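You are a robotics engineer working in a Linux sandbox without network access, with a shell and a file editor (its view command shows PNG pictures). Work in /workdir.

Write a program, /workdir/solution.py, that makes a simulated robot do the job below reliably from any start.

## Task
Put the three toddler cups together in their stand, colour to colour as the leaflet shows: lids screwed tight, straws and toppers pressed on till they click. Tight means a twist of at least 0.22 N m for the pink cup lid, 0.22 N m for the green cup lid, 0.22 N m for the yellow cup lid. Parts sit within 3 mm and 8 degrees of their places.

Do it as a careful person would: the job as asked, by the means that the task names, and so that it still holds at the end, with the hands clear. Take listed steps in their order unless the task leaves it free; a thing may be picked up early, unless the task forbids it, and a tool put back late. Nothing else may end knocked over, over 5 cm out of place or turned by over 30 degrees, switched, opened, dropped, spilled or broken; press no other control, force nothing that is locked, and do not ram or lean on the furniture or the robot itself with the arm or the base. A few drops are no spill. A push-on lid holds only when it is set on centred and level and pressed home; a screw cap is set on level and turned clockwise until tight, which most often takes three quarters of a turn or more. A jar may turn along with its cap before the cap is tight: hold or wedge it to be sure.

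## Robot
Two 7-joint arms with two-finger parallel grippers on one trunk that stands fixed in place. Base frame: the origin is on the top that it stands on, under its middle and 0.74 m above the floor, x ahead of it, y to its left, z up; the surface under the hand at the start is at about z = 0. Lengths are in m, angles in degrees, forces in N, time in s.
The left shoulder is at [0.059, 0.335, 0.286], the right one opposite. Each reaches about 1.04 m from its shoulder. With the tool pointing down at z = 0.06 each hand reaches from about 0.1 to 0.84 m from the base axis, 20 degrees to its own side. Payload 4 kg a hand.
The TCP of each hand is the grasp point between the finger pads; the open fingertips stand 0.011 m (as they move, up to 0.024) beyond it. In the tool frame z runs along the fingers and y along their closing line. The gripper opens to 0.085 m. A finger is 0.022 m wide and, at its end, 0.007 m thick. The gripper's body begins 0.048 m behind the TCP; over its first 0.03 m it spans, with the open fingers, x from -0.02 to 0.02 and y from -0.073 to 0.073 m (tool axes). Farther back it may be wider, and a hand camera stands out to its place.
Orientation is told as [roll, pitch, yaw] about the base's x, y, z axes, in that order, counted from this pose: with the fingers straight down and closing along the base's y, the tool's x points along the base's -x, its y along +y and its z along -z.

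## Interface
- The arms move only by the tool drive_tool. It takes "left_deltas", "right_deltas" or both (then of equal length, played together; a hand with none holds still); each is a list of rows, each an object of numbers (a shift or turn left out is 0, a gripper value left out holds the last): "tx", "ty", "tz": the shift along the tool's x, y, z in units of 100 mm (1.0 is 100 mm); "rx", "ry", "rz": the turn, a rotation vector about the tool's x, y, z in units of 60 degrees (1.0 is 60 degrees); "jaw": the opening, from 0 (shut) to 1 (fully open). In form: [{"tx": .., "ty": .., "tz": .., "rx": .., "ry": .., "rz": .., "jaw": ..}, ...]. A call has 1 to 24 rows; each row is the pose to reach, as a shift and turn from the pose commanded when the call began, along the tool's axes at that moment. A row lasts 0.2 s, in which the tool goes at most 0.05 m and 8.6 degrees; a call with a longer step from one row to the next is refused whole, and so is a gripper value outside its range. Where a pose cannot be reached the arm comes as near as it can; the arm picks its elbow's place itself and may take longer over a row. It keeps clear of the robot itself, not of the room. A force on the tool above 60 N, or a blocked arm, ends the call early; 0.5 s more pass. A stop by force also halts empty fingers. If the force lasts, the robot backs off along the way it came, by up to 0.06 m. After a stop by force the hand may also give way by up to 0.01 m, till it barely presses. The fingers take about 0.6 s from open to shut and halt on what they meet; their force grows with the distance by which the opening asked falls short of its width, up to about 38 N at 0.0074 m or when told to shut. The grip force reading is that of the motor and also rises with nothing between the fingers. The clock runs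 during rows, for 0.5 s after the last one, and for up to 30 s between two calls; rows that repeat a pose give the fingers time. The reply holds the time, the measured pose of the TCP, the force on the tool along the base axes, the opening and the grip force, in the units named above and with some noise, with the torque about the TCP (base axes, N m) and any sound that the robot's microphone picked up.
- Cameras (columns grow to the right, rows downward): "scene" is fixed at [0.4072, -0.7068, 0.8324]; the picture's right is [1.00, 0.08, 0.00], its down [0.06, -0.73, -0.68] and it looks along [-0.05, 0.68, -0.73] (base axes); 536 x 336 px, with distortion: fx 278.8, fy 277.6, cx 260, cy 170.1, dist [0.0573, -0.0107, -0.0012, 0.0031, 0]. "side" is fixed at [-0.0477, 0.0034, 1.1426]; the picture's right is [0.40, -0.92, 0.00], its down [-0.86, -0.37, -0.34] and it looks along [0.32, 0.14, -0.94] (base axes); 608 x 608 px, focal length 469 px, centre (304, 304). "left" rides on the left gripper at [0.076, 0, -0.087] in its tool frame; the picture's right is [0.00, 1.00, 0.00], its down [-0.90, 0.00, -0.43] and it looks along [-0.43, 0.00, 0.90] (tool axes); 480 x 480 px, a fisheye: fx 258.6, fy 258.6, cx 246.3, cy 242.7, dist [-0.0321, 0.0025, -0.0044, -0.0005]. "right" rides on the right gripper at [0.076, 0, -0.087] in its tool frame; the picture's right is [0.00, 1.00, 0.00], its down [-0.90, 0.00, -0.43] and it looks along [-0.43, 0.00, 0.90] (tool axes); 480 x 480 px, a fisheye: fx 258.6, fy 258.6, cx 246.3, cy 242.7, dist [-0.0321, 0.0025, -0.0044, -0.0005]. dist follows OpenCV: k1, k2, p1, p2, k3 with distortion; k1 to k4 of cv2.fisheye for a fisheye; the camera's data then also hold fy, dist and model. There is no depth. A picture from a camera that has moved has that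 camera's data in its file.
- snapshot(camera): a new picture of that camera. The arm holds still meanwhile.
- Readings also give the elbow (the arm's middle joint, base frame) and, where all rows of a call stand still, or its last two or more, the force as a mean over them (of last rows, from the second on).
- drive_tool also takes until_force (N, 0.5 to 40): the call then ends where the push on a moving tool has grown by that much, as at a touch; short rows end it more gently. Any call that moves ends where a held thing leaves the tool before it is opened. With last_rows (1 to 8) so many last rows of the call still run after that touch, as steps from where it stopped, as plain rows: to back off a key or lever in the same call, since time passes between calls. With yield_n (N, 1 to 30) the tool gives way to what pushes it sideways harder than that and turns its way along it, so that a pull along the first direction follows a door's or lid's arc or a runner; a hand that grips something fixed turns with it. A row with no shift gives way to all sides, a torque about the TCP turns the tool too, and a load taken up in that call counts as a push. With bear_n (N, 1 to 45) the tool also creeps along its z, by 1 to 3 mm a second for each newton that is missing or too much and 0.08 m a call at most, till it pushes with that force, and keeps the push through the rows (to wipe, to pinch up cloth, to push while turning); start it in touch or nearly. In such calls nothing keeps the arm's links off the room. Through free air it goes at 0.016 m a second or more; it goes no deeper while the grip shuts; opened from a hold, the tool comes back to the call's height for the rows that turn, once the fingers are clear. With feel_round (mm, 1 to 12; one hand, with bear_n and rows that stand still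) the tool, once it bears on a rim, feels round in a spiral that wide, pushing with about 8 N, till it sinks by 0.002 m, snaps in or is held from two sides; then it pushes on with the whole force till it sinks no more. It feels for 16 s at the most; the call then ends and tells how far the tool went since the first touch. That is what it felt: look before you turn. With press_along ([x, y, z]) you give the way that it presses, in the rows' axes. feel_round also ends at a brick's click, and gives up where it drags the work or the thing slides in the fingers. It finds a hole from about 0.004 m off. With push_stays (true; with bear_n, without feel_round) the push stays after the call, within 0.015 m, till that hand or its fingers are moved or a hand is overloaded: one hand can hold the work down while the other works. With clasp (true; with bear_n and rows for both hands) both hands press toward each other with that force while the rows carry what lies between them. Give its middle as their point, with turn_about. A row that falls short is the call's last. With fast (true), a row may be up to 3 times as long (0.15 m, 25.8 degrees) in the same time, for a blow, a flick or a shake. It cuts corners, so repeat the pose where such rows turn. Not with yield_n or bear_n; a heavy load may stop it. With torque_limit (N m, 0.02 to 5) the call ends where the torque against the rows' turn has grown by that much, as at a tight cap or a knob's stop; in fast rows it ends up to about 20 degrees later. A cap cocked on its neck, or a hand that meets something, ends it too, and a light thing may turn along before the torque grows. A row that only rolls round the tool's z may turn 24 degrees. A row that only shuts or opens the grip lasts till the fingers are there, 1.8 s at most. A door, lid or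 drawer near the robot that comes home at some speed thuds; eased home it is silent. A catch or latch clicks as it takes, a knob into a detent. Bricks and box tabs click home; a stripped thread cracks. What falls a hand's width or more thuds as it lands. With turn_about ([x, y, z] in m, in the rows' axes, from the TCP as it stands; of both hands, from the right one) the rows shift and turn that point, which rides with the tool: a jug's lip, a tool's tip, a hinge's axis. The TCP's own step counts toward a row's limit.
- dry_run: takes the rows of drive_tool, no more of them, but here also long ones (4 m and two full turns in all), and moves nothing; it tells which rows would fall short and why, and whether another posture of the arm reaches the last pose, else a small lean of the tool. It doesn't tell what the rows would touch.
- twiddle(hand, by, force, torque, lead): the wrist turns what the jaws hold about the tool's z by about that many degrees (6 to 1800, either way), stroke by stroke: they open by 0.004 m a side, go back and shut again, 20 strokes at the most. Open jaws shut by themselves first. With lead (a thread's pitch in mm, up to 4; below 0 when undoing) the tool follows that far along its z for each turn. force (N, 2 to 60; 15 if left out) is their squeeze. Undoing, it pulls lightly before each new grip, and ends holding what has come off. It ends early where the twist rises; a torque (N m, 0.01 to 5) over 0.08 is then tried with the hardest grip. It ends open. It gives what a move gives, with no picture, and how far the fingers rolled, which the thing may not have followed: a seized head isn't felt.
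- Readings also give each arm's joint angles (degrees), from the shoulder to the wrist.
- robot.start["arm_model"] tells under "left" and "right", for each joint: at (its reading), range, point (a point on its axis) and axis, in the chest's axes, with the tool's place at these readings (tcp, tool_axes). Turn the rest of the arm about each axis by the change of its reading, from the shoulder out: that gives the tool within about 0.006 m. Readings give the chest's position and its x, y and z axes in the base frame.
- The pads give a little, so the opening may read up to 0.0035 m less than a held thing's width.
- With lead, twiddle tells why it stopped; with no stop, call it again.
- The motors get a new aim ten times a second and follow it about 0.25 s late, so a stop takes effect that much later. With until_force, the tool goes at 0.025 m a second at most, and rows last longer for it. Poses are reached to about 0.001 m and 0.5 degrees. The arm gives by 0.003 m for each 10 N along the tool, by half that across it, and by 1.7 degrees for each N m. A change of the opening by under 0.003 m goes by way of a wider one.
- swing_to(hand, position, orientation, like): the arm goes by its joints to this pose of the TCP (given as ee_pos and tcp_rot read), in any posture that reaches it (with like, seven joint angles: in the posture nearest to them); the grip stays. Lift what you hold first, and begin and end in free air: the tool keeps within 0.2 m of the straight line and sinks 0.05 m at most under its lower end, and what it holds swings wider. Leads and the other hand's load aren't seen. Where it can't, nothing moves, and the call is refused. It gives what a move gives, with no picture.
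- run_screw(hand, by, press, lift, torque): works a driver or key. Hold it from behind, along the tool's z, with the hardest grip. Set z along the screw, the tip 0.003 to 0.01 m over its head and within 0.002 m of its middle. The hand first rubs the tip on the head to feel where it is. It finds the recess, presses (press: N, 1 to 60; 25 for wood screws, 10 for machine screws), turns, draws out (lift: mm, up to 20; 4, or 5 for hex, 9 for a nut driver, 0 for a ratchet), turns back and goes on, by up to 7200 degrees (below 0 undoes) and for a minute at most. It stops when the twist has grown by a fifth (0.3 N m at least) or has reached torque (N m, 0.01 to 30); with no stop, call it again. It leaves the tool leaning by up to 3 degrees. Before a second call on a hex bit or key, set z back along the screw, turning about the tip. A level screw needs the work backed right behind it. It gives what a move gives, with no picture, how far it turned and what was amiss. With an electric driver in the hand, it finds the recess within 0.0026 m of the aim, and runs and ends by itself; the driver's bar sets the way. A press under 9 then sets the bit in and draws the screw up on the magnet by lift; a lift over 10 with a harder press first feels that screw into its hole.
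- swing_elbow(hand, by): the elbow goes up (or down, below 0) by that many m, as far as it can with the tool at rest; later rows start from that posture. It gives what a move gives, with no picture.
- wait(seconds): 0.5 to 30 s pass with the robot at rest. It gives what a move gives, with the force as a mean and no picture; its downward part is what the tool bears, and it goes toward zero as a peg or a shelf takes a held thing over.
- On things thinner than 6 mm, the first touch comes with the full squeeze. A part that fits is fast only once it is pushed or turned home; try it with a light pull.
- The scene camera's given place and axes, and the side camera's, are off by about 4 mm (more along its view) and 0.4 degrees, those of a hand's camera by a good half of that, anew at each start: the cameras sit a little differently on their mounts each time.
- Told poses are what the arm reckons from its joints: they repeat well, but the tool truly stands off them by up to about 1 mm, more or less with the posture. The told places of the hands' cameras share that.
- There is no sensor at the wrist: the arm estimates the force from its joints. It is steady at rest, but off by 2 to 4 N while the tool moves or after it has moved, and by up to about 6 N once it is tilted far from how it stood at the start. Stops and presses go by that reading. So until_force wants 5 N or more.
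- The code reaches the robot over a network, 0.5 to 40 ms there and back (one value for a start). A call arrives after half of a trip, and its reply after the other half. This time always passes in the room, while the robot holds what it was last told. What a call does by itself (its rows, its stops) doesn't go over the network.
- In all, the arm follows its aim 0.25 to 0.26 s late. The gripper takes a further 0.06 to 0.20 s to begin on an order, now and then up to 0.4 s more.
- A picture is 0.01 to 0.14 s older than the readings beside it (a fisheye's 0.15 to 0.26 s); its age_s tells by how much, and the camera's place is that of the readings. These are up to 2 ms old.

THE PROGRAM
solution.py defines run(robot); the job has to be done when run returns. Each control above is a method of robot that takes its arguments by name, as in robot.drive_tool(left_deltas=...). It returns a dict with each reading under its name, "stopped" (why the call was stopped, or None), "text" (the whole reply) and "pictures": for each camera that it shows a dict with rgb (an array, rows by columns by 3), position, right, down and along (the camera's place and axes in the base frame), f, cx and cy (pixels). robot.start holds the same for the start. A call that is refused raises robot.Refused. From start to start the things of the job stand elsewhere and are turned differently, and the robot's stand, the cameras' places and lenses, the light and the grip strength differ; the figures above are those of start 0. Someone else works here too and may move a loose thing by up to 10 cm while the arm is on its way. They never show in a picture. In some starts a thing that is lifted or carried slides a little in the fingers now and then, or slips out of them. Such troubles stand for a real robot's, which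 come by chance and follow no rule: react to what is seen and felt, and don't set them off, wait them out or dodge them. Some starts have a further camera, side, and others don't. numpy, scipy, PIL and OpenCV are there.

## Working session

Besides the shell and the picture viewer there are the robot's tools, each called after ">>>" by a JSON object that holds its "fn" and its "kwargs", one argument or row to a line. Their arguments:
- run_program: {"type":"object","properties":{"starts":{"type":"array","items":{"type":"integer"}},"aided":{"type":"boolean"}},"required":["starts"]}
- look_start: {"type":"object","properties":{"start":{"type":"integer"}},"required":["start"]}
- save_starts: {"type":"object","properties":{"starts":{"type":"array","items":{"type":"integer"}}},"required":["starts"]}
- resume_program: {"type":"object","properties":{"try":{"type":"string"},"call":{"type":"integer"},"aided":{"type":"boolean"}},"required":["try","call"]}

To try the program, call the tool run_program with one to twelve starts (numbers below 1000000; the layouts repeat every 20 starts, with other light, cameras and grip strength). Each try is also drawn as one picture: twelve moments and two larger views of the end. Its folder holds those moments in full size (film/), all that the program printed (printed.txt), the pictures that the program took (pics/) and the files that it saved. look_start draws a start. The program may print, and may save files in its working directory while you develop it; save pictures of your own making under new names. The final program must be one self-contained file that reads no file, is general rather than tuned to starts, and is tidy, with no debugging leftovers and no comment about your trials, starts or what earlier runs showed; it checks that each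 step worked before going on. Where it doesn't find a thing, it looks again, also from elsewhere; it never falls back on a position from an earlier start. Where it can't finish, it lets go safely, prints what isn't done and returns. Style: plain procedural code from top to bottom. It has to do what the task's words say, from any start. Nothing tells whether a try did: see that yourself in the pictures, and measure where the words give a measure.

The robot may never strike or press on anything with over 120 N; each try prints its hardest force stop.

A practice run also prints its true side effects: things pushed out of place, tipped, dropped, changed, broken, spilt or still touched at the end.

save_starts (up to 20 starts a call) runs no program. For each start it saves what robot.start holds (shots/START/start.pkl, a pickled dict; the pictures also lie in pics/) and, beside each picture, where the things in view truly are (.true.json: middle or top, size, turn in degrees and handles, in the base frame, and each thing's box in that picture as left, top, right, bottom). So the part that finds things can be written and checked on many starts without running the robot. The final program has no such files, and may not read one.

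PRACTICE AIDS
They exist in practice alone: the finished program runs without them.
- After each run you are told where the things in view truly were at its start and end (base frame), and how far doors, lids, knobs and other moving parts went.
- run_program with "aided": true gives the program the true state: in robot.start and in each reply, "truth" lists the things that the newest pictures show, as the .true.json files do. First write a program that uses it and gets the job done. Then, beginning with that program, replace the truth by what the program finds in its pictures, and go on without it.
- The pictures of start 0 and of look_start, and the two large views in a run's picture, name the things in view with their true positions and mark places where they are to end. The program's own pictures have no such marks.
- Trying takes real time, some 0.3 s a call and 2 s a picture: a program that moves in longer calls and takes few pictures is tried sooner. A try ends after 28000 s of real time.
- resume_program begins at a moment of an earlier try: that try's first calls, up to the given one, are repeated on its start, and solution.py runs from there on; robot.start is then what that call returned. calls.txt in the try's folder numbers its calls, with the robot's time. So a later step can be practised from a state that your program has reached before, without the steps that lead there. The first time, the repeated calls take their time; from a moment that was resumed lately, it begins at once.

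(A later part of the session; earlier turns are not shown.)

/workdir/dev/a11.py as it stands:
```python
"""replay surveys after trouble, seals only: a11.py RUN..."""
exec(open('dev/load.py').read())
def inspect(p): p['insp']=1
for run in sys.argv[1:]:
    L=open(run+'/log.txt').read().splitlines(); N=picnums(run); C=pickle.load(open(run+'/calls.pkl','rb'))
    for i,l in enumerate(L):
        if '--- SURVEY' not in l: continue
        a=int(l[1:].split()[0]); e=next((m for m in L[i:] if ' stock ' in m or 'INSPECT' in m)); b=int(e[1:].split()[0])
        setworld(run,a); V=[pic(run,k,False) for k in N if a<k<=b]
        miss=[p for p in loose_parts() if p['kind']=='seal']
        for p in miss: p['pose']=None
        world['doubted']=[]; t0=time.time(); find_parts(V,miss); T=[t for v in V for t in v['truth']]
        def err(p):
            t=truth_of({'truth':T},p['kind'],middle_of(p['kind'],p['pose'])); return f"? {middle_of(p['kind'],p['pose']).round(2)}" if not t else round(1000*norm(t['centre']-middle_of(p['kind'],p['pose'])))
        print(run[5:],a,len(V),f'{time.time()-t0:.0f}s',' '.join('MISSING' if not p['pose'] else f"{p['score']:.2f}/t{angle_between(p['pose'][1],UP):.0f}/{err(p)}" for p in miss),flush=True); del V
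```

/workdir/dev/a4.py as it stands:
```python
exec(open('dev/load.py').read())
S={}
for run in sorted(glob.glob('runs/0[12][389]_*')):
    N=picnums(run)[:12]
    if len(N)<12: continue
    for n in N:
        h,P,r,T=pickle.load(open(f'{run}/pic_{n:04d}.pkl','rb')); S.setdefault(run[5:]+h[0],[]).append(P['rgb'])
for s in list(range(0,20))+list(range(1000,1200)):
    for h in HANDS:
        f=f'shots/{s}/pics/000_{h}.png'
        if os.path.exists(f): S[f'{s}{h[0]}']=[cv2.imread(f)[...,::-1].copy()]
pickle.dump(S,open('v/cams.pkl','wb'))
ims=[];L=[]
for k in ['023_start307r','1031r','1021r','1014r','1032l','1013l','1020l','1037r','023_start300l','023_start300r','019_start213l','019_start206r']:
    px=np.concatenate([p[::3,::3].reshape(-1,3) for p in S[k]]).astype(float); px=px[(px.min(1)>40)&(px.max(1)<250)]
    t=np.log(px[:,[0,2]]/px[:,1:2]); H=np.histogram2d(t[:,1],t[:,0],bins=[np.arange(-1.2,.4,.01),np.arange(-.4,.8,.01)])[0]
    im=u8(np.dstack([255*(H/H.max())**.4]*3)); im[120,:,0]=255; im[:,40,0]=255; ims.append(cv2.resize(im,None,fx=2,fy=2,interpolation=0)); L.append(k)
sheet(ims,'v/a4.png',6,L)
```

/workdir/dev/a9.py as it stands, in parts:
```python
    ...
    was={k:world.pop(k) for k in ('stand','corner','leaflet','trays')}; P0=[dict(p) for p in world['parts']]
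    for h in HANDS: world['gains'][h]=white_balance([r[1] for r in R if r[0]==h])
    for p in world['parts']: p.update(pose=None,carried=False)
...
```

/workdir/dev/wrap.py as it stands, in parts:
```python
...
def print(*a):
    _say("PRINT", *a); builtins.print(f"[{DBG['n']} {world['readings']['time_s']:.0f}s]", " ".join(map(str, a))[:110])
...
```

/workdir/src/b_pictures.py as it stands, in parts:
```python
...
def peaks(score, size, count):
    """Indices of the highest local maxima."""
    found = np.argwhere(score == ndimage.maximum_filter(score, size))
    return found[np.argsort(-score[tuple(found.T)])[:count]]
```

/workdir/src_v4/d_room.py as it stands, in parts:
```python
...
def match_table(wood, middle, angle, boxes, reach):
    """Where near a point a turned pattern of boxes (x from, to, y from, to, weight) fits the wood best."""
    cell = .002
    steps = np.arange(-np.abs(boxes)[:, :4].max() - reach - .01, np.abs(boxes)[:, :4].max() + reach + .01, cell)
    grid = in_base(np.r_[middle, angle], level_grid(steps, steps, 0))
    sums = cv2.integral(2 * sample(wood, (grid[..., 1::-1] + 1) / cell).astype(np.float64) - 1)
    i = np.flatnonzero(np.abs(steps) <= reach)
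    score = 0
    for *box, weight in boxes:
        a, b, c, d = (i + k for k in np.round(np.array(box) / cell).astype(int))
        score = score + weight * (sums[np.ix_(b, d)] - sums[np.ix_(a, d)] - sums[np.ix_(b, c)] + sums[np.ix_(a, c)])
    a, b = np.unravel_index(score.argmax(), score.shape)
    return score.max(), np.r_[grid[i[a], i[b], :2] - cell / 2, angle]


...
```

```bash
cd /workdir
for r in runs/023_*; do echo "## $r"; grep -h "insert False\|feel_round\|CHANGED\|GONE\|NUDGE\|RELAY\|LOW\|seat False\|stack .* False\|tighten\|plan NONE\|REFUSED\|lid offset" $r/log.txt | cut -c1-135; done 2>&1 | grep -v "tilt [0-2]\.[0-9] err.*tilt 0.0/0" | head -120
```

```text
## runs/023_start300
[91 184s]   cmd drive_tool left {'bear_n': 7, 'feel_round': 3} stopped: stopped in row 1 (left hand): it sank and bears again, or is he
[389 635s] tighten 0.5
## runs/023_start302
[444 734s] tighten 0.52
[558 878s] plan NONE cpu 0.3
[568 920s] plan NONE cpu 0.2
[568 920s] --- RELAY pink topper
## runs/023_start304
[516 822s] tighten 0.55
[585 905s] plan NONE cpu 0.5
[594 941s] plan NONE cpu 0.6
[594 941s] --- RELAY pink straw
## runs/023_start305
[257 467s] GONE [('yellow seal', None)]
[316 547s] plan NONE cpu 0.7
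[327 584s] plan NONE cpu 0.4
[327 584s] --- RELAY pink seal
[500 850s] tighten 0.61
## runs/023_start307
[209 416s] GONE [('pink boot', array([0.3015, 0.4331, 0.0208]))]
[280 512s] plan NONE cpu 0.2
[280 512s] plan NONE cpu 0.2
## runs/023_start310
[160 286s]   cmd drive_tool left {'bear_n': 7, 'feel_round': 3} stopped: stopped in row 1 (left hand): it sank and bears again, or is h
[285 468s] in hand w 0.0140 CHANGED [-1.8 -0.  -1.7] 3.2 err [-0.3  1.7  1.6] tilt 3.4/1
[294 497s]   cmd drive_tool right {'bear_n': 7, 'feel_round': 3} stopped: None [] pos [0.3743, 0.1673, 0.1328] F [1.8, 1.2, 5.6] 7, 0.2
[396 649s] tighten 0.6900000000000001
## runs/023_start311
[188 327s] plan NONE cpu 0.4
[188 327s] plan NONE cpu 0.3
[305 527s] GONE [('green seal', None)]
[459 778s] GONE [('green lid', array([ 0.1024, -0.085 ,  0.018 ]))]
[557 936s] tighten 0.52
## runs/023_start314
[124 248s] GONE [('green boot', array([0.4282, 0.4561, 0.0208]))]
[326 566s] plan NONE cpu 0.2
[326 566s] plan NONE cpu 0.2
[580 976s] tighten 0.63
[700 1131s] plan NONE cpu 0.1
[711 1166s] plan NONE cpu 0.2
[711 1166s] --- RELAY green topper
## runs/023_start317
[251 439s] plan NONE cpu 0.7
[251 439s] plan NONE cpu 0.7
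[263 461s] plan NONE cpu 1.0
[263 461s] --- RELAY green seal
[494 815s] tighten 0.56
[564 910s] plan NONE cpu 0.5
[575 946s] plan NONE cpu 0.4
[575 946s] --- RELAY green straw
[606 993s] plan NONE cpu 0.5
[606 993s] --- NUDGE green straw
[606 993s] plan NONE cpu 0.5
[606 993s] --- RELAY green straw
```

```bash
cd /workdir; sed -n '/^\[60[0-9] /,/^\[635/p' runs/023_start305/log.txt | cut -c1-220; python3 - <<'E'
import pickle
C=pickle.load(open('runs/023_start305/calls.pkl','rb'))
for n,name,a,r in C:
    if 612<=n<=630: 
        h='right' if 'right_deltas' in a or a.get('hand')=='right' or a.get('camera')=='right' else 'left'
        print(n,name,h,{k:v for k,v in a.items() if 'deltas' not in k and k not in('like','position','orientation')},r.get(h+'_ee_pos'),r.get(h+'_ft_force'),r.get('heard'),[ (t['centre'],t['tilt']) for t in r.get('truth') or [] if t['name']=='pink drinking straw'])
E
```

```text
[602 1021s] in hand w 0.0080  [0. 0. 0.] 0.0 err [ 1.5  0.5 -2.1] tilt 0.1/8
[602 1021s] stand True [  0.279   -0.0507 270.0606]
[602 1021s] stack pink lid True score 0.87 [0.2776 0.0504 0.101 ] off ring [-1.3  1.1] err [-0.4 -0.6 -1. ] tilt 0.0/0
[602 1021s] seat True [0.2776 0.0504 0.129 ] err [-0.4 -0.6 -1. ] tilt 0.0/0
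[602 1021s] route right 0.02 False 2 cpu 0.0
[606 1025s] in hand w 0.0080  [0. 0. 0.] 0.0 err [ 1.3  0.5 -2.1] tilt 0.1/8
[606 1025s] stand True [  0.2789  -0.0507 270.0902]
[606 1025s] stack pink lid True score 0.86 [0.2775 0.0504 0.101 ] off ring [-1.2  1. ] err [-0.5 -0.6 -1. ] tilt 0.0/0
[606 1025s] seat True [0.2775 0.0504 0.129 ] err [-0.5 -0.6 -1. ] tilt 0.0/0
[619 1037s] click_home False z 0.1778 F [-2.6, -1.3, 8.1]
[623 1040s] click_home False z 0.1777 F [-1.3, -2.9, 16.3]
[627 1043s]   cmd drive_tool right {} stopped: None ['heard: snap'] pos [0.2789, 0.0524, 0.1764] F [-1.0, -2.1, 19.8] 
[627 1043s] click_home True z 0.1764 F [-1.0, -2.1, 19.8]
[627 1043s] insert True foot [0.2791 0.0524 0.1266] F [-1.0, -2.1, 19.8]
[633 1049s] stack pink straw True score 0.79 [0.2786 0.0519 0.129 ] off ring [-0.2  2.6] err [-0.4  0.9 -0.1] tilt 0.0/0
[633 1049s] === FIT pink topper try 1 (array([0.3002, 0.1385, 0.02  ]), array([0., 0., 1.]))
[633 1049s] plan right cost 8 lean 0 w 0.028 open 0.046/0.046 cpu 0.1
[633 1049s] route right 0.02 False 3 cpu 0.1
[638 1054s] measure 1 score 0.80 [0.3001 0.1386 0.02  ] err [ 0.1 -0.4 -8. ] tilt 0.0/0
[638 1054s] plan right cost -7 lean 0 w 0.028 open 0.046/0.046 cpu 0.1
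[638 1054s] route right 0.02 False 2 cpu 0.1
[642 1059s] measure 2 score 0.71 [0.2997 0.1389 0.02  ] err [-0.3 -0.1 -8. ] tilt 0.0/0
[642 1059s] plan right cost -8 lean 0 w 0.028 open 0.046/0.046 cpu 0.1
[649 1068s] gripped right 0.0275 29.4 F [-0.6, -0.7, -0.6]
[650 1071s] route right 0.02 False 2 cpu 0.1
[651 1072s] !!! FORCED DROP pink topper (array([0.2599, 0.108 , 0.1694]), array([-0.145 , -0.0943,  0.9849]))
[652 1074s]   cmd drive_tool right {} stopped: None ['heard: thud'] pos [0.2537, 0.1039, 0.2101] F [-1.0, -0.1, -1.8] 
[654 1076s] gripped right 0.0 24.3 F [-0.8, 0.7, -1.7]
[654 1076s] PRINT pink topper: the held thing left the tool (forced)
[655 1077s] === FIT pink topper try 2 None
[655 1077s] --- SURVEY
[655 1077s] route right 0.02 False 2 cpu 0.0
[695 1125s] stand True [  0.2793  -0.0505 270.0897]
[695 1125s] stock cpu 21 [  0.2793  -0.0505 270.0897] gboot:0.85t0 yboot:0.88t0 gcup:0.87t0 ycup:0.79t0 gseal:0.49t80 yseal:0.45t73 glid:0.85t0 ylid:0.95t0 gstraw:0.73t0 ystraw:0.77t0 ptopper:0.61t86 gtopper:0.82t0 ytopp
[695 1125s] plan left cost 161 lean -45 w 0.028 open 0.037/0.046 cpu 0.5
[697 1150s] route left 0.02 False 2 cpu 0.0
[701 1157s] measure 1 score 0.72 [0.2714 0.1451 0.013 ] err [-4.6 -7.9 -1. ] tilt 85.3/84
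[701 1157s] plan left cost 153 lean -45 w 0.028 open 0.037/0.046 cpu 0.5
[704 1161s] measure 2 score 0.69 [0.2714 0.1453 0.0124] err [-4.6 -7.7 -1.6] tilt 83.7/84
[704 1161s] plan left cost 131 lean -45 w 0.028 open 0.037/0.046 cpu 0.3
[712 1170s] gripped left 0.0272 29.2 F [1.8, 0.9, -0.8]
[713 1172s] route left 0.02 False 2 cpu 0.1
[717 1180s] in hand w 0.0272  [0. 0. 0.] 0.0 err [ 0.3  0.2 -9. ] tilt 0.3/1
[717 1180s] stand False [  0.2793  -0.0505 270.0897]
[717 1180s] stack pink lid True score 0.65 [0.2797 0.0516 0.101 ] off ring [0.5 2.1] err [ 0.7  0.6 -1. ] tilt 0.0/0
[717 1180s] seat True [0.2793 0.0516 0.167 ] err [ 0.3  0.6 -0.2] tilt 0.0/0
[720 1183s] in hand w 0.0272  [0. 0. 0.] 0.0 err [ 0.5  1.2 -9.4] tilt 0.1/1
[720 1183s] stand True [  0.28    -0.05   270.0246]
[720 1183s] stack pink lid True score 0.63 [0.2796 0.0517 0.101 ] off ring [-0.4  1.7] err [ 0.6  0.7 -1. ] tilt 0.0/0
[720 1183s] seat True [0.2792 0.0516 0.167 ] err [ 0.2  0.6 -0.2] tilt 0.0/0
[733 1196s]   cmd drive_tool left {} stopped: None ['heard: snap'] pos [0.2735, 0.0415, 0.2078] F [0.3, 1.0, 2.0] 
[733 1196s] click_home True z 0.2078 F [0.3, 1.0, 2.0]
[733 1196s] insert True foot [0.2793 0.0521 0.1657] F [0.3, 1.0, 2.0]
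[736 1200s] route left 0.02 False 2 cpu 0.0
[740 1205s] stack pink topper True score 0.64 [0.279 0.052 0.167] off ring [-1.  2.] err [-0.  1. -8.] tilt 0.0/0
[740 1205s] route left 0.02 False 2 cpu 0.1
[742 1211s] PRINT Not done: green boot, yellow boot, green cup, yellow cup, green seal, yellow seal, green lid, yellow lid, green straw, yellow straw, green topper, yellow topper
[742 1211s] END cpu 209
612 drive_tool right {} [0.2777, 0.0502, 0.1809] [-1.8, -0.4, 0.0] None [([0.277, 0.05, 0.159], 8)]
613 drive_tool right {} [0.2775, 0.0503, 0.1803] [-1.7, -0.8, 0.5] None [([0.276, 0.05, 0.158], 8)]
614 drive_tool right {} [0.2775, 0.0503, 0.1798] [-1.7, 0.4, 2.1] None [([0.277, 0.05, 0.157], 9)]
615 drive_tool right {} [0.2772, 0.0504, 0.1793] [-0.8, -0.4, 3.1] None [([0.276, 0.05, 0.157], 9)]
616 drive_tool right {} [0.277, 0.0508, 0.178] [-0.9, -0.5, 4.1] None [([0.276, 0.05, 0.156], 9)]
617 drive_tool right {} [0.277, 0.0509, 0.1779] [-1.4, -1.7, 5.0] None [([0.276, 0.05, 0.156], 9)]
618 drive_tool right {} [0.2771, 0.0512, 0.1778] [-1.3, -1.2, 6.1] None [([0.276, 0.05, 0.156], 9)]
619 drive_tool right {} [0.2775, 0.0511, 0.1778] [-2.6, -1.3, 8.1] None [([0.277, 0.05, 0.156], 8)]
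620 drive_tool right {} [0.2774, 0.0513, 0.1779] [-1.6, -3.0, 10.7] None [([0.276, 0.051, 0.156], 8)]
621 drive_tool right {} [0.2775, 0.051, 0.1778] [-1.7, -1.8, 12.1] None [([0.277, 0.05, 0.156], 8)]
622 drive_tool right {} [0.2776, 0.0514, 0.1777] [-1.0, -2.8, 14.5] None [([0.277, 0.051, 0.155], 8)]
623 drive_tool right {} [0.2774, 0.0514, 0.1777] [-1.3, -2.9, 16.3] None [([0.276, 0.051, 0.155], 8)]
624 drive_tool right {} [0.2774, 0.0514, 0.1777] [-1.4, -2.9, 16.1] None [([0.276, 0.051, 0.155], 8)]
625 drive_tool right {} [0.2777, 0.0515, 0.1775] [-1.9, -3.8, 19.8] None [([0.277, 0.051, 0.155], 8)]
626 drive_tool right {} [0.2779, 0.0517, 0.1773] [-1.6, -3.6, 19.1] None [([0.277, 0.051, 0.155], 6)]
627 drive_tool right {} [0.2789, 0.0524, 0.1764] [-1.0, -2.1, 19.8] snap [([0.278, 0.051, 0.155], 2)]
628 drive_tool right {} [0.2786, 0.052, 0.1767] [-1.0, 0.0, -0.1] None [([0.279, 0.051, 0.155], 0)]
629 drive_tool right {} [0.2769, 0.0504, 0.216] [0.3, 0.2, -0.5] None [([0.279, 0.051, 0.155], 0)]
630 drive_tool right {} [0.2771, 0.0504, 0.2161] [-0.5, -0.2, -0.7] None [([0.279, 0.051, 0.155], 0)]
```

```bash
cd /workdir; sed -n '/^\[56[0-9] /,/^\[660/p' runs/023_start317/log.txt | grep -v "route\|stand T" | cut -c1-200 | head -60; sed -n '/^\[280 /,/^\[305/p' runs/023_start310/log.txt | grep -v "route\|stand T" | cut -c1-500
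```

```text
[564 910s] stock cpu 20 [  0.3885   0.1196 269.1063] pboot:0.81t0 yboot:0.77t0 pcup:0.89t0 ycup:0.89t0 pseal:0.56t78 yseal:0.41t78 plid:0.90t0 ylid:0.89t0 pstraw:0.71t105 gstraw:0.81t105 ystraw:0.69t0
[564 910s] plan NONE cpu 0.5
[564 910s] --- INSPECT green straw 0.8145884243493875
[575 946s] measure 3 score 0.79 [ 0.2682 -0.0415  0.0078] err [ 0.2  0.5 -1.2] tilt 103.8/103
[575 946s] inspected 0.7918534145304595 [ 0.2682 -0.0415  0.0078] err [ 0.2  0.5 -1.2] tilt 103.8/103
[575 946s] plan NONE cpu 0.4
[575 946s] --- RELAY green straw
[575 946s] relay plan (array([0.2179, 0.0221, 0.0148]), array([-0.6917,  0.6917, -0.2079])) cpu 4
[575 946s] plan right cost 44 lean -105 w 0.023 open 0.041/0.041 cpu 0.2
[580 958s] measure 1 score 0.83 [ 0.2682 -0.0416  0.0078] err [ 0.2  0.4 -1.2] tilt 103.1/103
[580 958s] plan right cost 41 lean -105 w 0.023 open 0.041/0.041 cpu 0.2
[584 962s] measure 2 score 0.85 [ 0.2683 -0.0418  0.0072] err [ 0.3  0.2 -1.8] tilt 103.7/103
[584 962s] plan right cost 25 lean -105 w 0.023 open 0.041/0.041 cpu 0.1
[592 971s] gripped right 0.0224 22.7 F [-0.1, 1.2, -0.2]
[597 980s] in hand w 0.0224  [0. 0. 0.] 0.0 err [ 0.5  0.8 -2.3] tilt 102.0/101
[602 988s] plan right cost 191 lean -75 w 0.008 open 0.026/0.026 cpu 0.5
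[606 993s] measure 1 score 0.77 [0.2    0.0399 0.008 ] err [-0.  -0.1 -1. ] tilt 103.9/103
[606 993s] plan NONE cpu 0.5
[606 993s] --- NUDGE green straw
[606 993s] nudge plan None cpu 0
[606 993s] plan NONE cpu 0.5
[606 993s] --- RELAY green straw
[606 993s] relay plan (array([0.24, 0.14, 0.  ]), array([0., 0., 1.])) cpu 1
[606 993s] plan right cost 263 lean 60 w 0.023 open 0.041/0.041 cpu 1.2
[610 1008s] measure 1 score 0.82 [0.1998 0.0397 0.0081] err [-0.2 -0.3 -0.9] tilt 101.1/103
[610 1008s] plan right cost 197 lean 75 w 0.008 open 0.026/0.026 cpu 1.5
[614 1014s] measure 2 score 0.83 [0.1994 0.0408 0.0094] err [-0.6  0.8  0.4] tilt 101.6/103
[614 1014s] plan right cost 179 lean 75 w 0.008 open 0.026/0.026 cpu 2.1
[622 1025s] gripped right 0.008 23.1 F [-0.3, 0.4, 0.7]
[629 1040s] in hand w 0.0080  [0. 0. 0.] 0.0 err [1.  0.3 0.6] tilt 0.3/1
[634 1049s] plan right cost 17 lean 0 w 0.008 open 0.026/0.026 cpu 0.1
[639 1057s] measure 1 score 0.91 [0.2399 0.1407 0.0258] err [ 0.9  0.7 -0.2] tilt 0.0/0
[639 1057s] plan right cost -7 lean 0 w 0.008 open 0.026/0.026 cpu 0.1
[642 1060s] measure 2 score 0.88 [0.2397 0.1405 0.0258] err [ 0.7  0.5 -0.2] tilt 0.0/0
[642 1060s] plan right cost -8 lean 0 w 0.008 open 0.026/0.026 cpu 0.1
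[649 1068s] gripped right 0.008 23.2 F [1.1, 1.2, -0.3]
[655 1076s] in hand w 0.0080  [0. 0. 0.] 0.0 err [ 0.  -0.2 -0.3] tilt 0.0/0
[655 1076s] stack green lid True score 0.93 [0.3884 0.1186 0.101 ] off ring [-1.1 -1.3] err [ 0.4  0.6 -1. ] tilt 0.0/0
[655 1076s] seat True [0.3884 0.1186 0.129 ] err [ 0.4  0.6 -1. ] tilt 0.0/0
[659 1080s] in hand w 0.0080  [0. 0. 0.] 0.0 err [ 0.5  0.2 -0.2] tilt 0.0/0
[659 1080s] stack green lid True score 0.90 [0.3883 0.1186 0.101 ] off ring [-1.1 -1.4] err [ 0.3  0.6 -1. ] tilt 0.0/0
[659 1080s] seat True [0.3883 0.1186 0.129 ] err [ 0.3  0.6 -1. ] tilt 0.0/0
[670 1091s]   cmd drive_tool right {} stopped: None ['heard: snap'] pos [0.3889, 0.119, 0.1733] F [0.4, 0.2, 2.1] 
[670 1091s] click_home True z 0.1733 F [0.4, 0.2, 2.1]
[670 1091s] insert True foot [0.3891 0.119  0.1295] F [0.4, 0.2, 2.1]
[676 1096s] stack green straw True score 0.76 [0.3887 0.1185 0.129 ] off ring [-0.7 -1.6] err [ 0.7 -0.5 -0.1] tilt 0.0/0
[676 1096s] === FIT green topper try 1 (array([0.2066, 0.2806, 0.02  ]), array([0., 0., 1.]))
[676 1096s] plan right cost 62 lean 0 w 0.028 open 0.046/0.046 cpu 0.4
[680 1101s] measure 1 score 0.97 [0.208 0.281 0.02 ] err [-0. -0. -2.] tilt 0.0/0
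[680 1101s] plan right cost 62 lean 0 w 0.028 open 0.046/0.046 cpu 0.2
[684 1106s] measure 2 score 0.93 [0.2079 0.2811 0.02  ] err [-0.1  0.1 -2. ] tilt 0.0/0
[684 1106s] plan right cost 45 lean 0 w 0.028 open 0.046/0.046 cpu 0.1
[691 1114s] gripped right 0.0272 22.5 F [-0.5, 0.7, -0.4]
[696 1121s] in hand w 0.0272  [0. 0. 0.] 0.0 err [-0.2  0.5 -2.1] tilt 0.3/0
[696 1121s] stack green lid True score 0.83 [0.3884 0.1188 0.101 ] off ring [-0.9 -1.1] err [ 0.4 -0.2 -1. ] tilt 0.0/0
[696 1121s] seat True [0.3883 0.1188 0.167 ] err [ 0.3 -0.2 -0.2] tilt 0.0/0
[700 1124s] in hand w 0.0272  [0. 0. 0.] 0.0 err [-0.7 -0.2 -2.2] tilt 0.1/0
[700 1124s] stack green lid True score 0.78 [0.3884 0.1188 0.101 ] off ring [-0.8 -1.2] err [ 0.4 -0.2 -1. ] tilt 0.0/0
[700 1124s] seat True [0.3883 0.1189 0.167 ] err [ 0.3 -0.1 -0.2] tilt 0.0/0
[709 1135s]   cmd drive_tool right {} stopped: None ['heard: snap'] pos [0.3886, 0.119, 0.2068] F [-0.7, 1.8, 1.7] 
```

```bash
cd /workdir; export OMP_NUM_THREADS=1 OPENBLAS_NUM_THREADS=1; (for c in 1.5,1,.75 .7,1,1.4 .8,1.1,.8; do echo cast $c; python3 dev/a9.py $c runs/023_start300 runs/019_start209; done > v/a9a.txt 2>&1 & for c in .6,.6,.6 1.25,1.25,1.25 1.15,.85,1.15; do echo cast $c; python3 dev/a9.py $c runs/023_start300 runs/019_start209; done > v/a9b.txt 2>&1; wait); cat v/a9a.txt v/a9b.txt; python3 dev/a4.py;  python3 dev/a6.py 2>&1 | sed 's/np.float64//g; s/white_balance//' | tail -8
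```

```text
cast 1.5,1,.75
023_start300 26s room 2mm mean 0.770 (was 0.777, missing 0) 
019_start209 24s room 0mm mean 0.744 (was 0.781, missing 0) 
cast .7,1,1.4
023_start300 28s room 2mm mean 0.782 (was 0.777, missing 0) 
019_start209 27s room 0mm mean 0.788 (was 0.781, missing 0) 
cast .8,1.1,.8
023_start300 28s room 0mm mean 0.778 (was 0.777, missing 0) 
019_start209 31s room 0mm mean 0.783 (was 0.781, missing 0) 
cast .6,.6,.6
023_start300 27s room 2mm mean 0.796 (was 0.777, missing 0) yseal:MISSING
019_start209 28s room 0mm mean 0.773 (was 0.781, missing 0) 
cast 1.25,1.25,1.25
023_start300 29s room 2mm mean 0.782 (was 0.777, missing 0) 
019_start209 27s room 0mm mean 0.772 (was 0.781, missing 0) 
cast 1.15,.85,1.15
023_start300 28s room 2mm mean 0.777 (was 0.777, missing 0) 
019_start209 30s room 0mm mean 0.777 (was 0.781, missing 0) 
Traceback (most recent call last):
  File "/workdir/dev/a6.py", line 16, in <module>
    g,l,f=wb(P); o=np.median([old(p) for p in P],0)
                              ~~~^^^
  File "/workdir/src/b_pictures.py", line 9, in 
    px = np.concatenate([cv2.blur(picture["rgb"], (3, 3))[::4, ::4].reshape(-1, 3) for picture in pictures])
                                  ~~~~~~~^^^^^^^
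IndexError: only integers, slices (`:`), ellipsis (`...`), numpy.newaxis (`None`) and integer or boolean arrays are valid indices
```

```bash
cd /workdir; wc -l src/*.py; awk 'length>120{print FILENAME": "FNR}' src/*.py
```

```text
   156 src/a_head.py
   137 src/b_pictures.py
    87 src/c_stand.py
    33 src/d_room.py
   194 src/e_fit.py
   228 src/f_arm.py
   186 src/g_find.py
   231 src/h_move.py
   250 src/i_plan.py
   318 src/j_sight.py
   449 src/k_job.py
  2269 total
src/k_job.py: 266
```

```bash
cd /workdir; cat src/a_head.py src/b_pictures.py
```

```text
"""Puts three toddler cups together in their stand, colour to colour.

The hand cameras survey the table; every part is then measured from close by, carried along a
checked path, measured again in the fingers, set in place under force control and looked at.
Lengths are in m, forces in N, angles in degrees unless a name says otherwise.
"""
import cv2
import numpy as np
from scipy import ndimage
from scipy.optimize import least_squares
from scipy.sparse.csgraph import dijkstra
from scipy.spatial.transform import Rotation

HANDS = ("left", "right")
COLOURS = ("pink", "green", "yellow")
STEPS = ("boot", "cup", "seal", "lid", "straw", "topper")
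UP = np.array([0.0, 0.0, 1.0])

# Each part is round: its profile runs (height, radius) from the middle of its foot, round the
# outside and into its mouth.
PROFILES = {
    "boot": [(0, 0), (0, .0289), (.0336, .0289), (.0336, .0265), (.004, .0265)],
    "cup": [(0, 0), (0, .026), (.0785, .026), (.080, .0243), (.094, .0243), (.094, .0215), (.078, .0215)],
    "seal": [(0, 0), (0, .004), (.080, .004), (.080, .021), (.085, .021), (.085, .0242),
             (.0875, .0242), (.0875, .007), (.0985, .007), (.0985, 0)],
    "lid": [(0, 0), (0, .0289), (.0183, .0289), (.028, .0122), (.036, .0122), (.036, .0077), (.028, .0077)],
    "straw": [(0, 0), (0, .0072), (.0095, .0072), (.0095, .0115), (.017, .0115), (.018, .004),
              (.0517, .004), (.0517, .0025), (.045, .0025)],
    "topper": [(0, 0), (0, .0115), (.015, .0115), (.017, .0107), (.021, .0131), (.026, .014),
               (.031, .0131), (.036, .0098), (.039, .0052), (.040, 0)],
    "ring": [(0, 0), (0, .035), (.012, .035), (.012, .030), (0, .030)],
}

# The room that each part takes up, as cylinders (from height, to height, radius).
BULK = {
    "boot": [(0, .034, .029)],
    "cup": [(0, .095, .026)],
    "seal": [(0, .080, .004), (.080, .0875, .0242), (.0875, .0985, .007)],
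    "lid": [(0, .022, .029), (.022, .027, .022), (.027, .037, .012)],
    "straw": [(0, .009, .0072), (.009, .018, .0115), (.018, .052, .004)],
    "topper": [(0, .016, .0115), (.016, .057, .014)],
}

# How each part can come to rest: the angles of its axis from upright.
RESTS = {"boot": (0, 90, 180), "cup": (0, 90, 180), "seal": (76,), "lid": (0, 90, 148, 180),
         "straw": (0, 102), "topper": (0, 88)}

# Where the pads may hold a part: from height, to height, the width there, and a cost.
HOLDS = {
    "boot": [(.015, .034, .058, 0)],
    "cup": [(.056, .095, .052, 0)],
    "seal": [(.0887, .0985, .014, 0), (.05, .078, .008, 20)],
    "lid": [(.004, .020, .058, 0), (.029, .037, .024, 60)],
    "straw": [(.0195, .052, .008, 0)],
    "topper": [(.017, .036, .028, 0)],
}
CUP_WAIST = [(.04, .077, .052, 0)]
STRAW_COLLAR = [(.011, .052, .025, 0)]
# Where else they may hold it, just to lay it down anew: the height of their middle, and the width there.
SPARE_HOLDS = {
    "boot": [(.009, .058), (.017, .058), (.025, .058)],
    "cup": [(.018, .052), (.045, .052), (.068, .052)],
    "seal": [(.03, .008), (.055, .008)],
    "lid": [(.006, .058), (.012, .058)],
    "straw": [(.013, .023), (.032, .008), (.044, .008)],
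    "topper": [(.026, .028)],
}

# Heights in the stand of a part's foot: when seated, when it first can catch, when it hangs clear.
SEATED = {"boot": .014, "cup": .018, "seal": .029, "lid": .101, "straw": .129, "topper": .167}
ENTRY = {"boot": .026, "cup": .048, "seal": .033, "lid": .1165, "straw": .138, "topper": .181}
HOVER = {"boot": .042, "cup": .064, "seal": .129, "lid": .144, "straw": .154, "topper": .197}
LID_SET_ON = .107
HOME_WITHIN = {"boot": .005, "cup": .006, "seal": .0025, "lid": .004}
# The height of the opening that takes each part, and the height on the part from which it then shows.
MOUTH = {"boot": .026, "cup": .048, "seal": .113, "lid": .12, "straw": .138, "topper": .15}
SHOWS_FROM = {"boot": .013, "cup": .05, "seal": .084, "lid": .004, "straw": .018, "topper": .001}
CLICKING = ("straw", "topper")

STAND_OFF, LIFT = .05, .05     # how far the hand stands back from a part, and lifts it
CRUISE = .115                  # above this height the hand passes over anything loose
PEEP = .05                     # the least opening at which the camera sees well between the fingers
LID_OPENING, RUN_DOWN, TIGHTENING_STROKE = .07, 620, 20
TIGHT, TIGHT_ENOUGH = .5, .33  # N m: the twist aimed at, and the least if the cup slips in the fingers
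FAINT_MATCH, LEAST_MATCH, SURE_MATCH = .25, .36, .4
TRIES = 7
SURVEY = {"left": [(.25, .52), (.39, .52), (.39, .3), (.39, .09), (.25, .09), (.27, .3)],
          "right": [(.27, -.42), (.39, -.42), (.39, -.26), (.39, -.08), (.25, -.08), (.27, -.26)]}

# The stand: three rings in a row, and a coloured dot beside each.
PITCH, DOT_TO_RING, DOT_RADIUS, PLATE_TOP, RING_TOP = .1, .046, .006, .014, .026

# The furniture on the table.
TRAY_HALF, TRAY_FLOOR, TRAY_RIM = np.array([.168, .138]), .004, .008
LEAFLET_FACE, LEAFLET_HALF, LEAFLET_TOP = np.array([-.866, 0, .5]), .22, .272
LEAFLET_CORE = .1   # the hollow behind the leaflet is used only beyond this, toward its sides

world = {}
rng = np.random.default_rng(1)


# ---------------------------------------------------------------- geometry

def unit(v):
    v = np.asarray(v, float)
    return v / (np.linalg.norm(v, axis=-1, keepdims=True) + 1e-12)


def norm(v):
    return np.linalg.norm(v, axis=-1)


def heading(degrees):
    a = np.radians(degrees)
    return np.stack([np.cos(a), np.sin(a), np.zeros_like(a)], -1)


def bearing(v):
    return np.degrees(np.arctan2(v[..., 1], v[..., 0]))


def turn(axis, degrees):
    return Rotation.from_rotvec(np.radians(degrees)[..., None] * axis).as_matrix()


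def angle_between(a, b):
    return np.degrees(np.arccos(np.clip(np.sum(a * b, -1), -1, 1)))


def across(axis):
    """Two unit vectors square to an axis and to each other."""
    first = unit(np.cross(axis, UP if abs(axis[2]) < .9 else [1, 0, 0]))
    return first, np.cross(axis, first)


def circle(axis, count):
    """Unit vectors evenly round an axis."""
    angles = np.linspace(0, 2 * np.pi, count, endpoint=False)
    return np.c_[np.cos(angles), np.sin(angles)] @ across(axis)


def level_grid(xs, ys, z):
    return np.stack(np.broadcast_arrays(xs[:, None], ys[None, :], z), -1)


def at_height(point, z):
    return np.array([point[0], point[1], z])


def in_base(frame, point):
    """A point given in a frame on the table (x, y, heading), in the base frame."""
    return at_height(frame, 0) + np.asarray(point) @ turn(UP, frame[2]).T


def in_frame(frame, point):
    return (point - at_height(frame, 0)) @ turn(UP, frame[2])
# ---------------------------------------------------------------- pictures

def ramp(value, low, high):
    return np.clip((value - low) / (high - low), 0, 1)


def white_balance(pictures):
    """Gains that make the pale surfaces neutral; under any colour cast they lie a set way from the wood's tint."""
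    px = np.concatenate([cv2.blur(picture["rgb"], (3, 3))[::4, ::4].reshape(-1, 3) for picture in pictures])
    px = px[(px.min(1) > 45) & (px.max(1) < 250)].astype(np.float32)
    tints = np.log(px[:, [0, 2]] / px[:, 1:2])
    counts = np.histogram2d(*tints.T, bins=300, range=[(-1.5, 1.5)] * 2)[0]
    wood = np.roll(ndimage.gaussian_filter(counts, (5, 10)), (-19, 38), (0, 1))
    neutral = peaks(ndimage.gaussian_filter(counts, 4) * wood, 9, 1)[0] / 100 - 1.5
    pale = px[norm(tints - neutral) < .15]
    pale = pale[pale[:, 1] >= np.median(pale[:, 1])]
    return np.median(pale[:, 1:2] / pale, 0)


def camera_axes(picture):
    u, _, v = np.linalg.svd(np.array([picture["right"], picture["down"], picture["along"]]))
    return u @ v


def tool_pose(hand, readings=None):
    readings = readings or world["readings"]
    turned = Rotation.from_euler("xyz", readings[hand + "_tcp_rot"], degrees=True).as_matrix()
    return np.array(readings[hand + "_ee_pos"]), turned @ FINGERS_DOWN


def packed(image, kind=np.uint8):
    """An image of values about 0 to 1, stored as whole numbers to save memory."""
    return np.round(255. * image).astype(kind)


def clear_of_hand(view, soft):
    """The pixels that show neither the hand itself nor the rim of the lens."""
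    dark = (soft.max(-1) < 62) & (np.ptp(soft, axis=-1) < 28)
    labels, _ = ndimage.label(cv2.morphologyEx(dark.astype(np.uint8), cv2.MORPH_OPEN, np.ones((3, 3))))
    rim = np.unique(np.r_[labels[0], labels[-1], labels[:, 0], labels[:, -1]])
    hidden = cv2.morphologyEx(np.isin(labels, rim[rim > 0]).astype(np.uint8), cv2.MORPH_CLOSE, np.ones((9, 9)))
    tcp, axes = tool_pose(view["hand"], view["readings"])
    opening = view["readings"][view["hand"] + "_width"]
    for side in (1, -1):
        pad = np.array([(x, side * (opening / 2 + y), fingertip(opening) - z)
                        for x in (-PAD_HALF, PAD_HALF) for y in (0, .007) for z in (0, .02, .04)])
        cv2.fillConvexPoly(hidden, cv2.convexHull(np.round(project(view, tcp + pad @ axes.T)).astype(np.int32)), 1)
    hidden[norm(np.indices(hidden.shape).transpose(1, 2, 0) - view["centre"][::-1]) > view["focal"][0]] = 1
    hidden[[0, -1]] = hidden[:, [0, -1]] = 1
    return packed(1 - cv2.dilate(hidden, np.ones((5, 5))))


def make_view(hand, picture, readings):
    """A hand-camera picture with its pose, colour masks and edge directions."""
    axes, rgb = camera_axes(picture), picture["rgb"] * world["gains"][hand]
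    view = {"hand": hand, "picture": picture, "readings": readings, "rgb": packed(rgb / 255, np.int16),
            "told": (readings[hand + "_ee_pos"] + world["lever"][hand] @ axes, axes), "dist": picture["dist"],
            "focal": np.array([picture["f"], picture["fy"]]), "centre": np.array([picture["cx"], picture["cy"]])}
    remount(view, world["mount"][hand])
    soft = cv2.GaussianBlur(rgb, (0, 0), .7)
    view["clear"] = clear_of_hand(view, soft)

    r, g, b = np.moveaxis(soft, -1, 0) / (soft.max(-1) + 25)
    glare = ramp(np.moveaxis(picture["rgb"], -1, 0).astype(np.float32), 235, 252)   # such a channel is truly higher
    g, b = g + glare[1] * np.maximum(b - g, 0), b + glare[2] * np.maximum(g - b, 0)
    r = np.where(glare[0] > 0, np.maximum(r, g + glare[0] * (g - b) * (1 - .8 * ramp(g - b, .32, .42))), r)
    view["pale"] = packed(ramp(np.ptp([r, g, b], axis=0), .3, .15) * ramp(soft.max(-1), 70, 100))
    pink = ramp(np.minimum(r - g, r - g - 1.6 * (g - b)), .06, .14)
    yellow = ramp(g - b - 1.75 * (r - g), -.01, .08) * ramp(r - g, -.03, 0) * ramp(g - b, .14, .22)
    green = ramp(np.minimum(g - r, 1.5 * (g - b)), .04, .12)
    wood = ramp(r - g, .04, .08) * ramp(g - b, .07, .12) * (1 - yellow) * (1 - pink)
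    view.update(pink=packed(pink), green=packed(green), yellow=packed(yellow), wood=packed(wood))

    log = np.log(soft + 30)
    gx, gy = cv2.Sobel(log, -1, 1, 0) / 8, cv2.Sobel(log, -1, 0, 1) / 8
    strength = (gx * gx + gy * gy).sum(-1) + .016 ** 2
    edges = np.dstack([(gx * gx - gy * gy).sum(-1), 2 * (gx * gy).sum(-1)])
    edges *= ((view["clear"] > 0) / strength)[..., None]
    view["edges"] = packed(edges, np.int16)
    view["soft edges"] = packed(1.3 * cv2.GaussianBlur(edges, (0, 0), 1.3), np.int16)
    return view


def remount(view, error):
    """Corrects the told camera pose by its mounting error (shift, turn; camera axes)."""
    position, axes = view["told"]
    view["eye"] = position + error[:3] @ axes
    view["axes"] = Rotation.from_rotvec(error[3:]).as_matrix() @ axes


def project(view, points):
    c = ((points - view["eye"]) @ view["axes"].T).astype(np.float32)
    radius = np.hypot(c[..., 0], c[..., 1]) + 1e-9
    theta = np.arctan2(radius, c[..., 2])
    t2, k = theta * theta, view["dist"]
    scale = theta * (1 + t2 * (k[0] + t2 * (k[1] + t2 * (k[2] + t2 * k[3])))) / radius
    scale = np.where(theta > 1.2, 1e5, scale)
    return c[..., :2] * scale[..., None] * view["focal"] + view["centre"]


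def sample(image, pixels):
    flat = pixels.reshape(-1, 2).astype(np.float32)
    padded = np.resize(flat, (-(-len(flat) // 512), 512, 2))
    values = cv2.remap(image, padded, None, cv2.INTER_LINEAR) / np.float32(1 if image.dtype.kind == "f" else 255)
    return values.reshape(-1, *image.shape[2:])[:len(flat)].reshape(pixels.shape[:-1] + image.shape[2:])


def behind_leaflet(eye, points):
    if "leaflet" not in world:
        return np.zeros(points.shape[:-1], bool)
    foot = at_height(world["leaflet"], 0)
    near, far = (eye - foot) @ LEAFLET_FACE, (points - foot) @ LEAFLET_FACE
    crossing = eye - foot + (near / (near - far + 1e-9))[..., None] * (points - eye)
    return (near * far < 0) & (np.abs(crossing[..., 1]) < LEAFLET_HALF) & (crossing[..., 2] < LEAFLET_TOP)


def merged(views, image_of, grid):
    """What the views show at the points of a grid, as a mean that favours cameras straight above."""
    total, weight = np.zeros(grid.shape[:2], np.float32), np.full(grid.shape[:2], 1e-4, np.float32)
    for view in views:
        image = image_of(view)
        for rows in np.array_split(np.arange(len(grid)), 8):
            points = grid[rows]
            pixels = project(view, points)
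            w = sample(view["clear"], pixels) * unit(view["eye"] - points)[..., 2] ** 6
            w *= ~behind_leaflet(view["eye"], points)
            total[rows] += w * sample(image, pixels)
            weight[rows] += w
    return total / weight


def peaks(score, size, count):
    """Indices of the highest local maxima."""
    found = np.argwhere(score == ndimage.maximum_filter(score, size))
    return found[np.argsort(-score[tuple(found.T)])[:count]]
```

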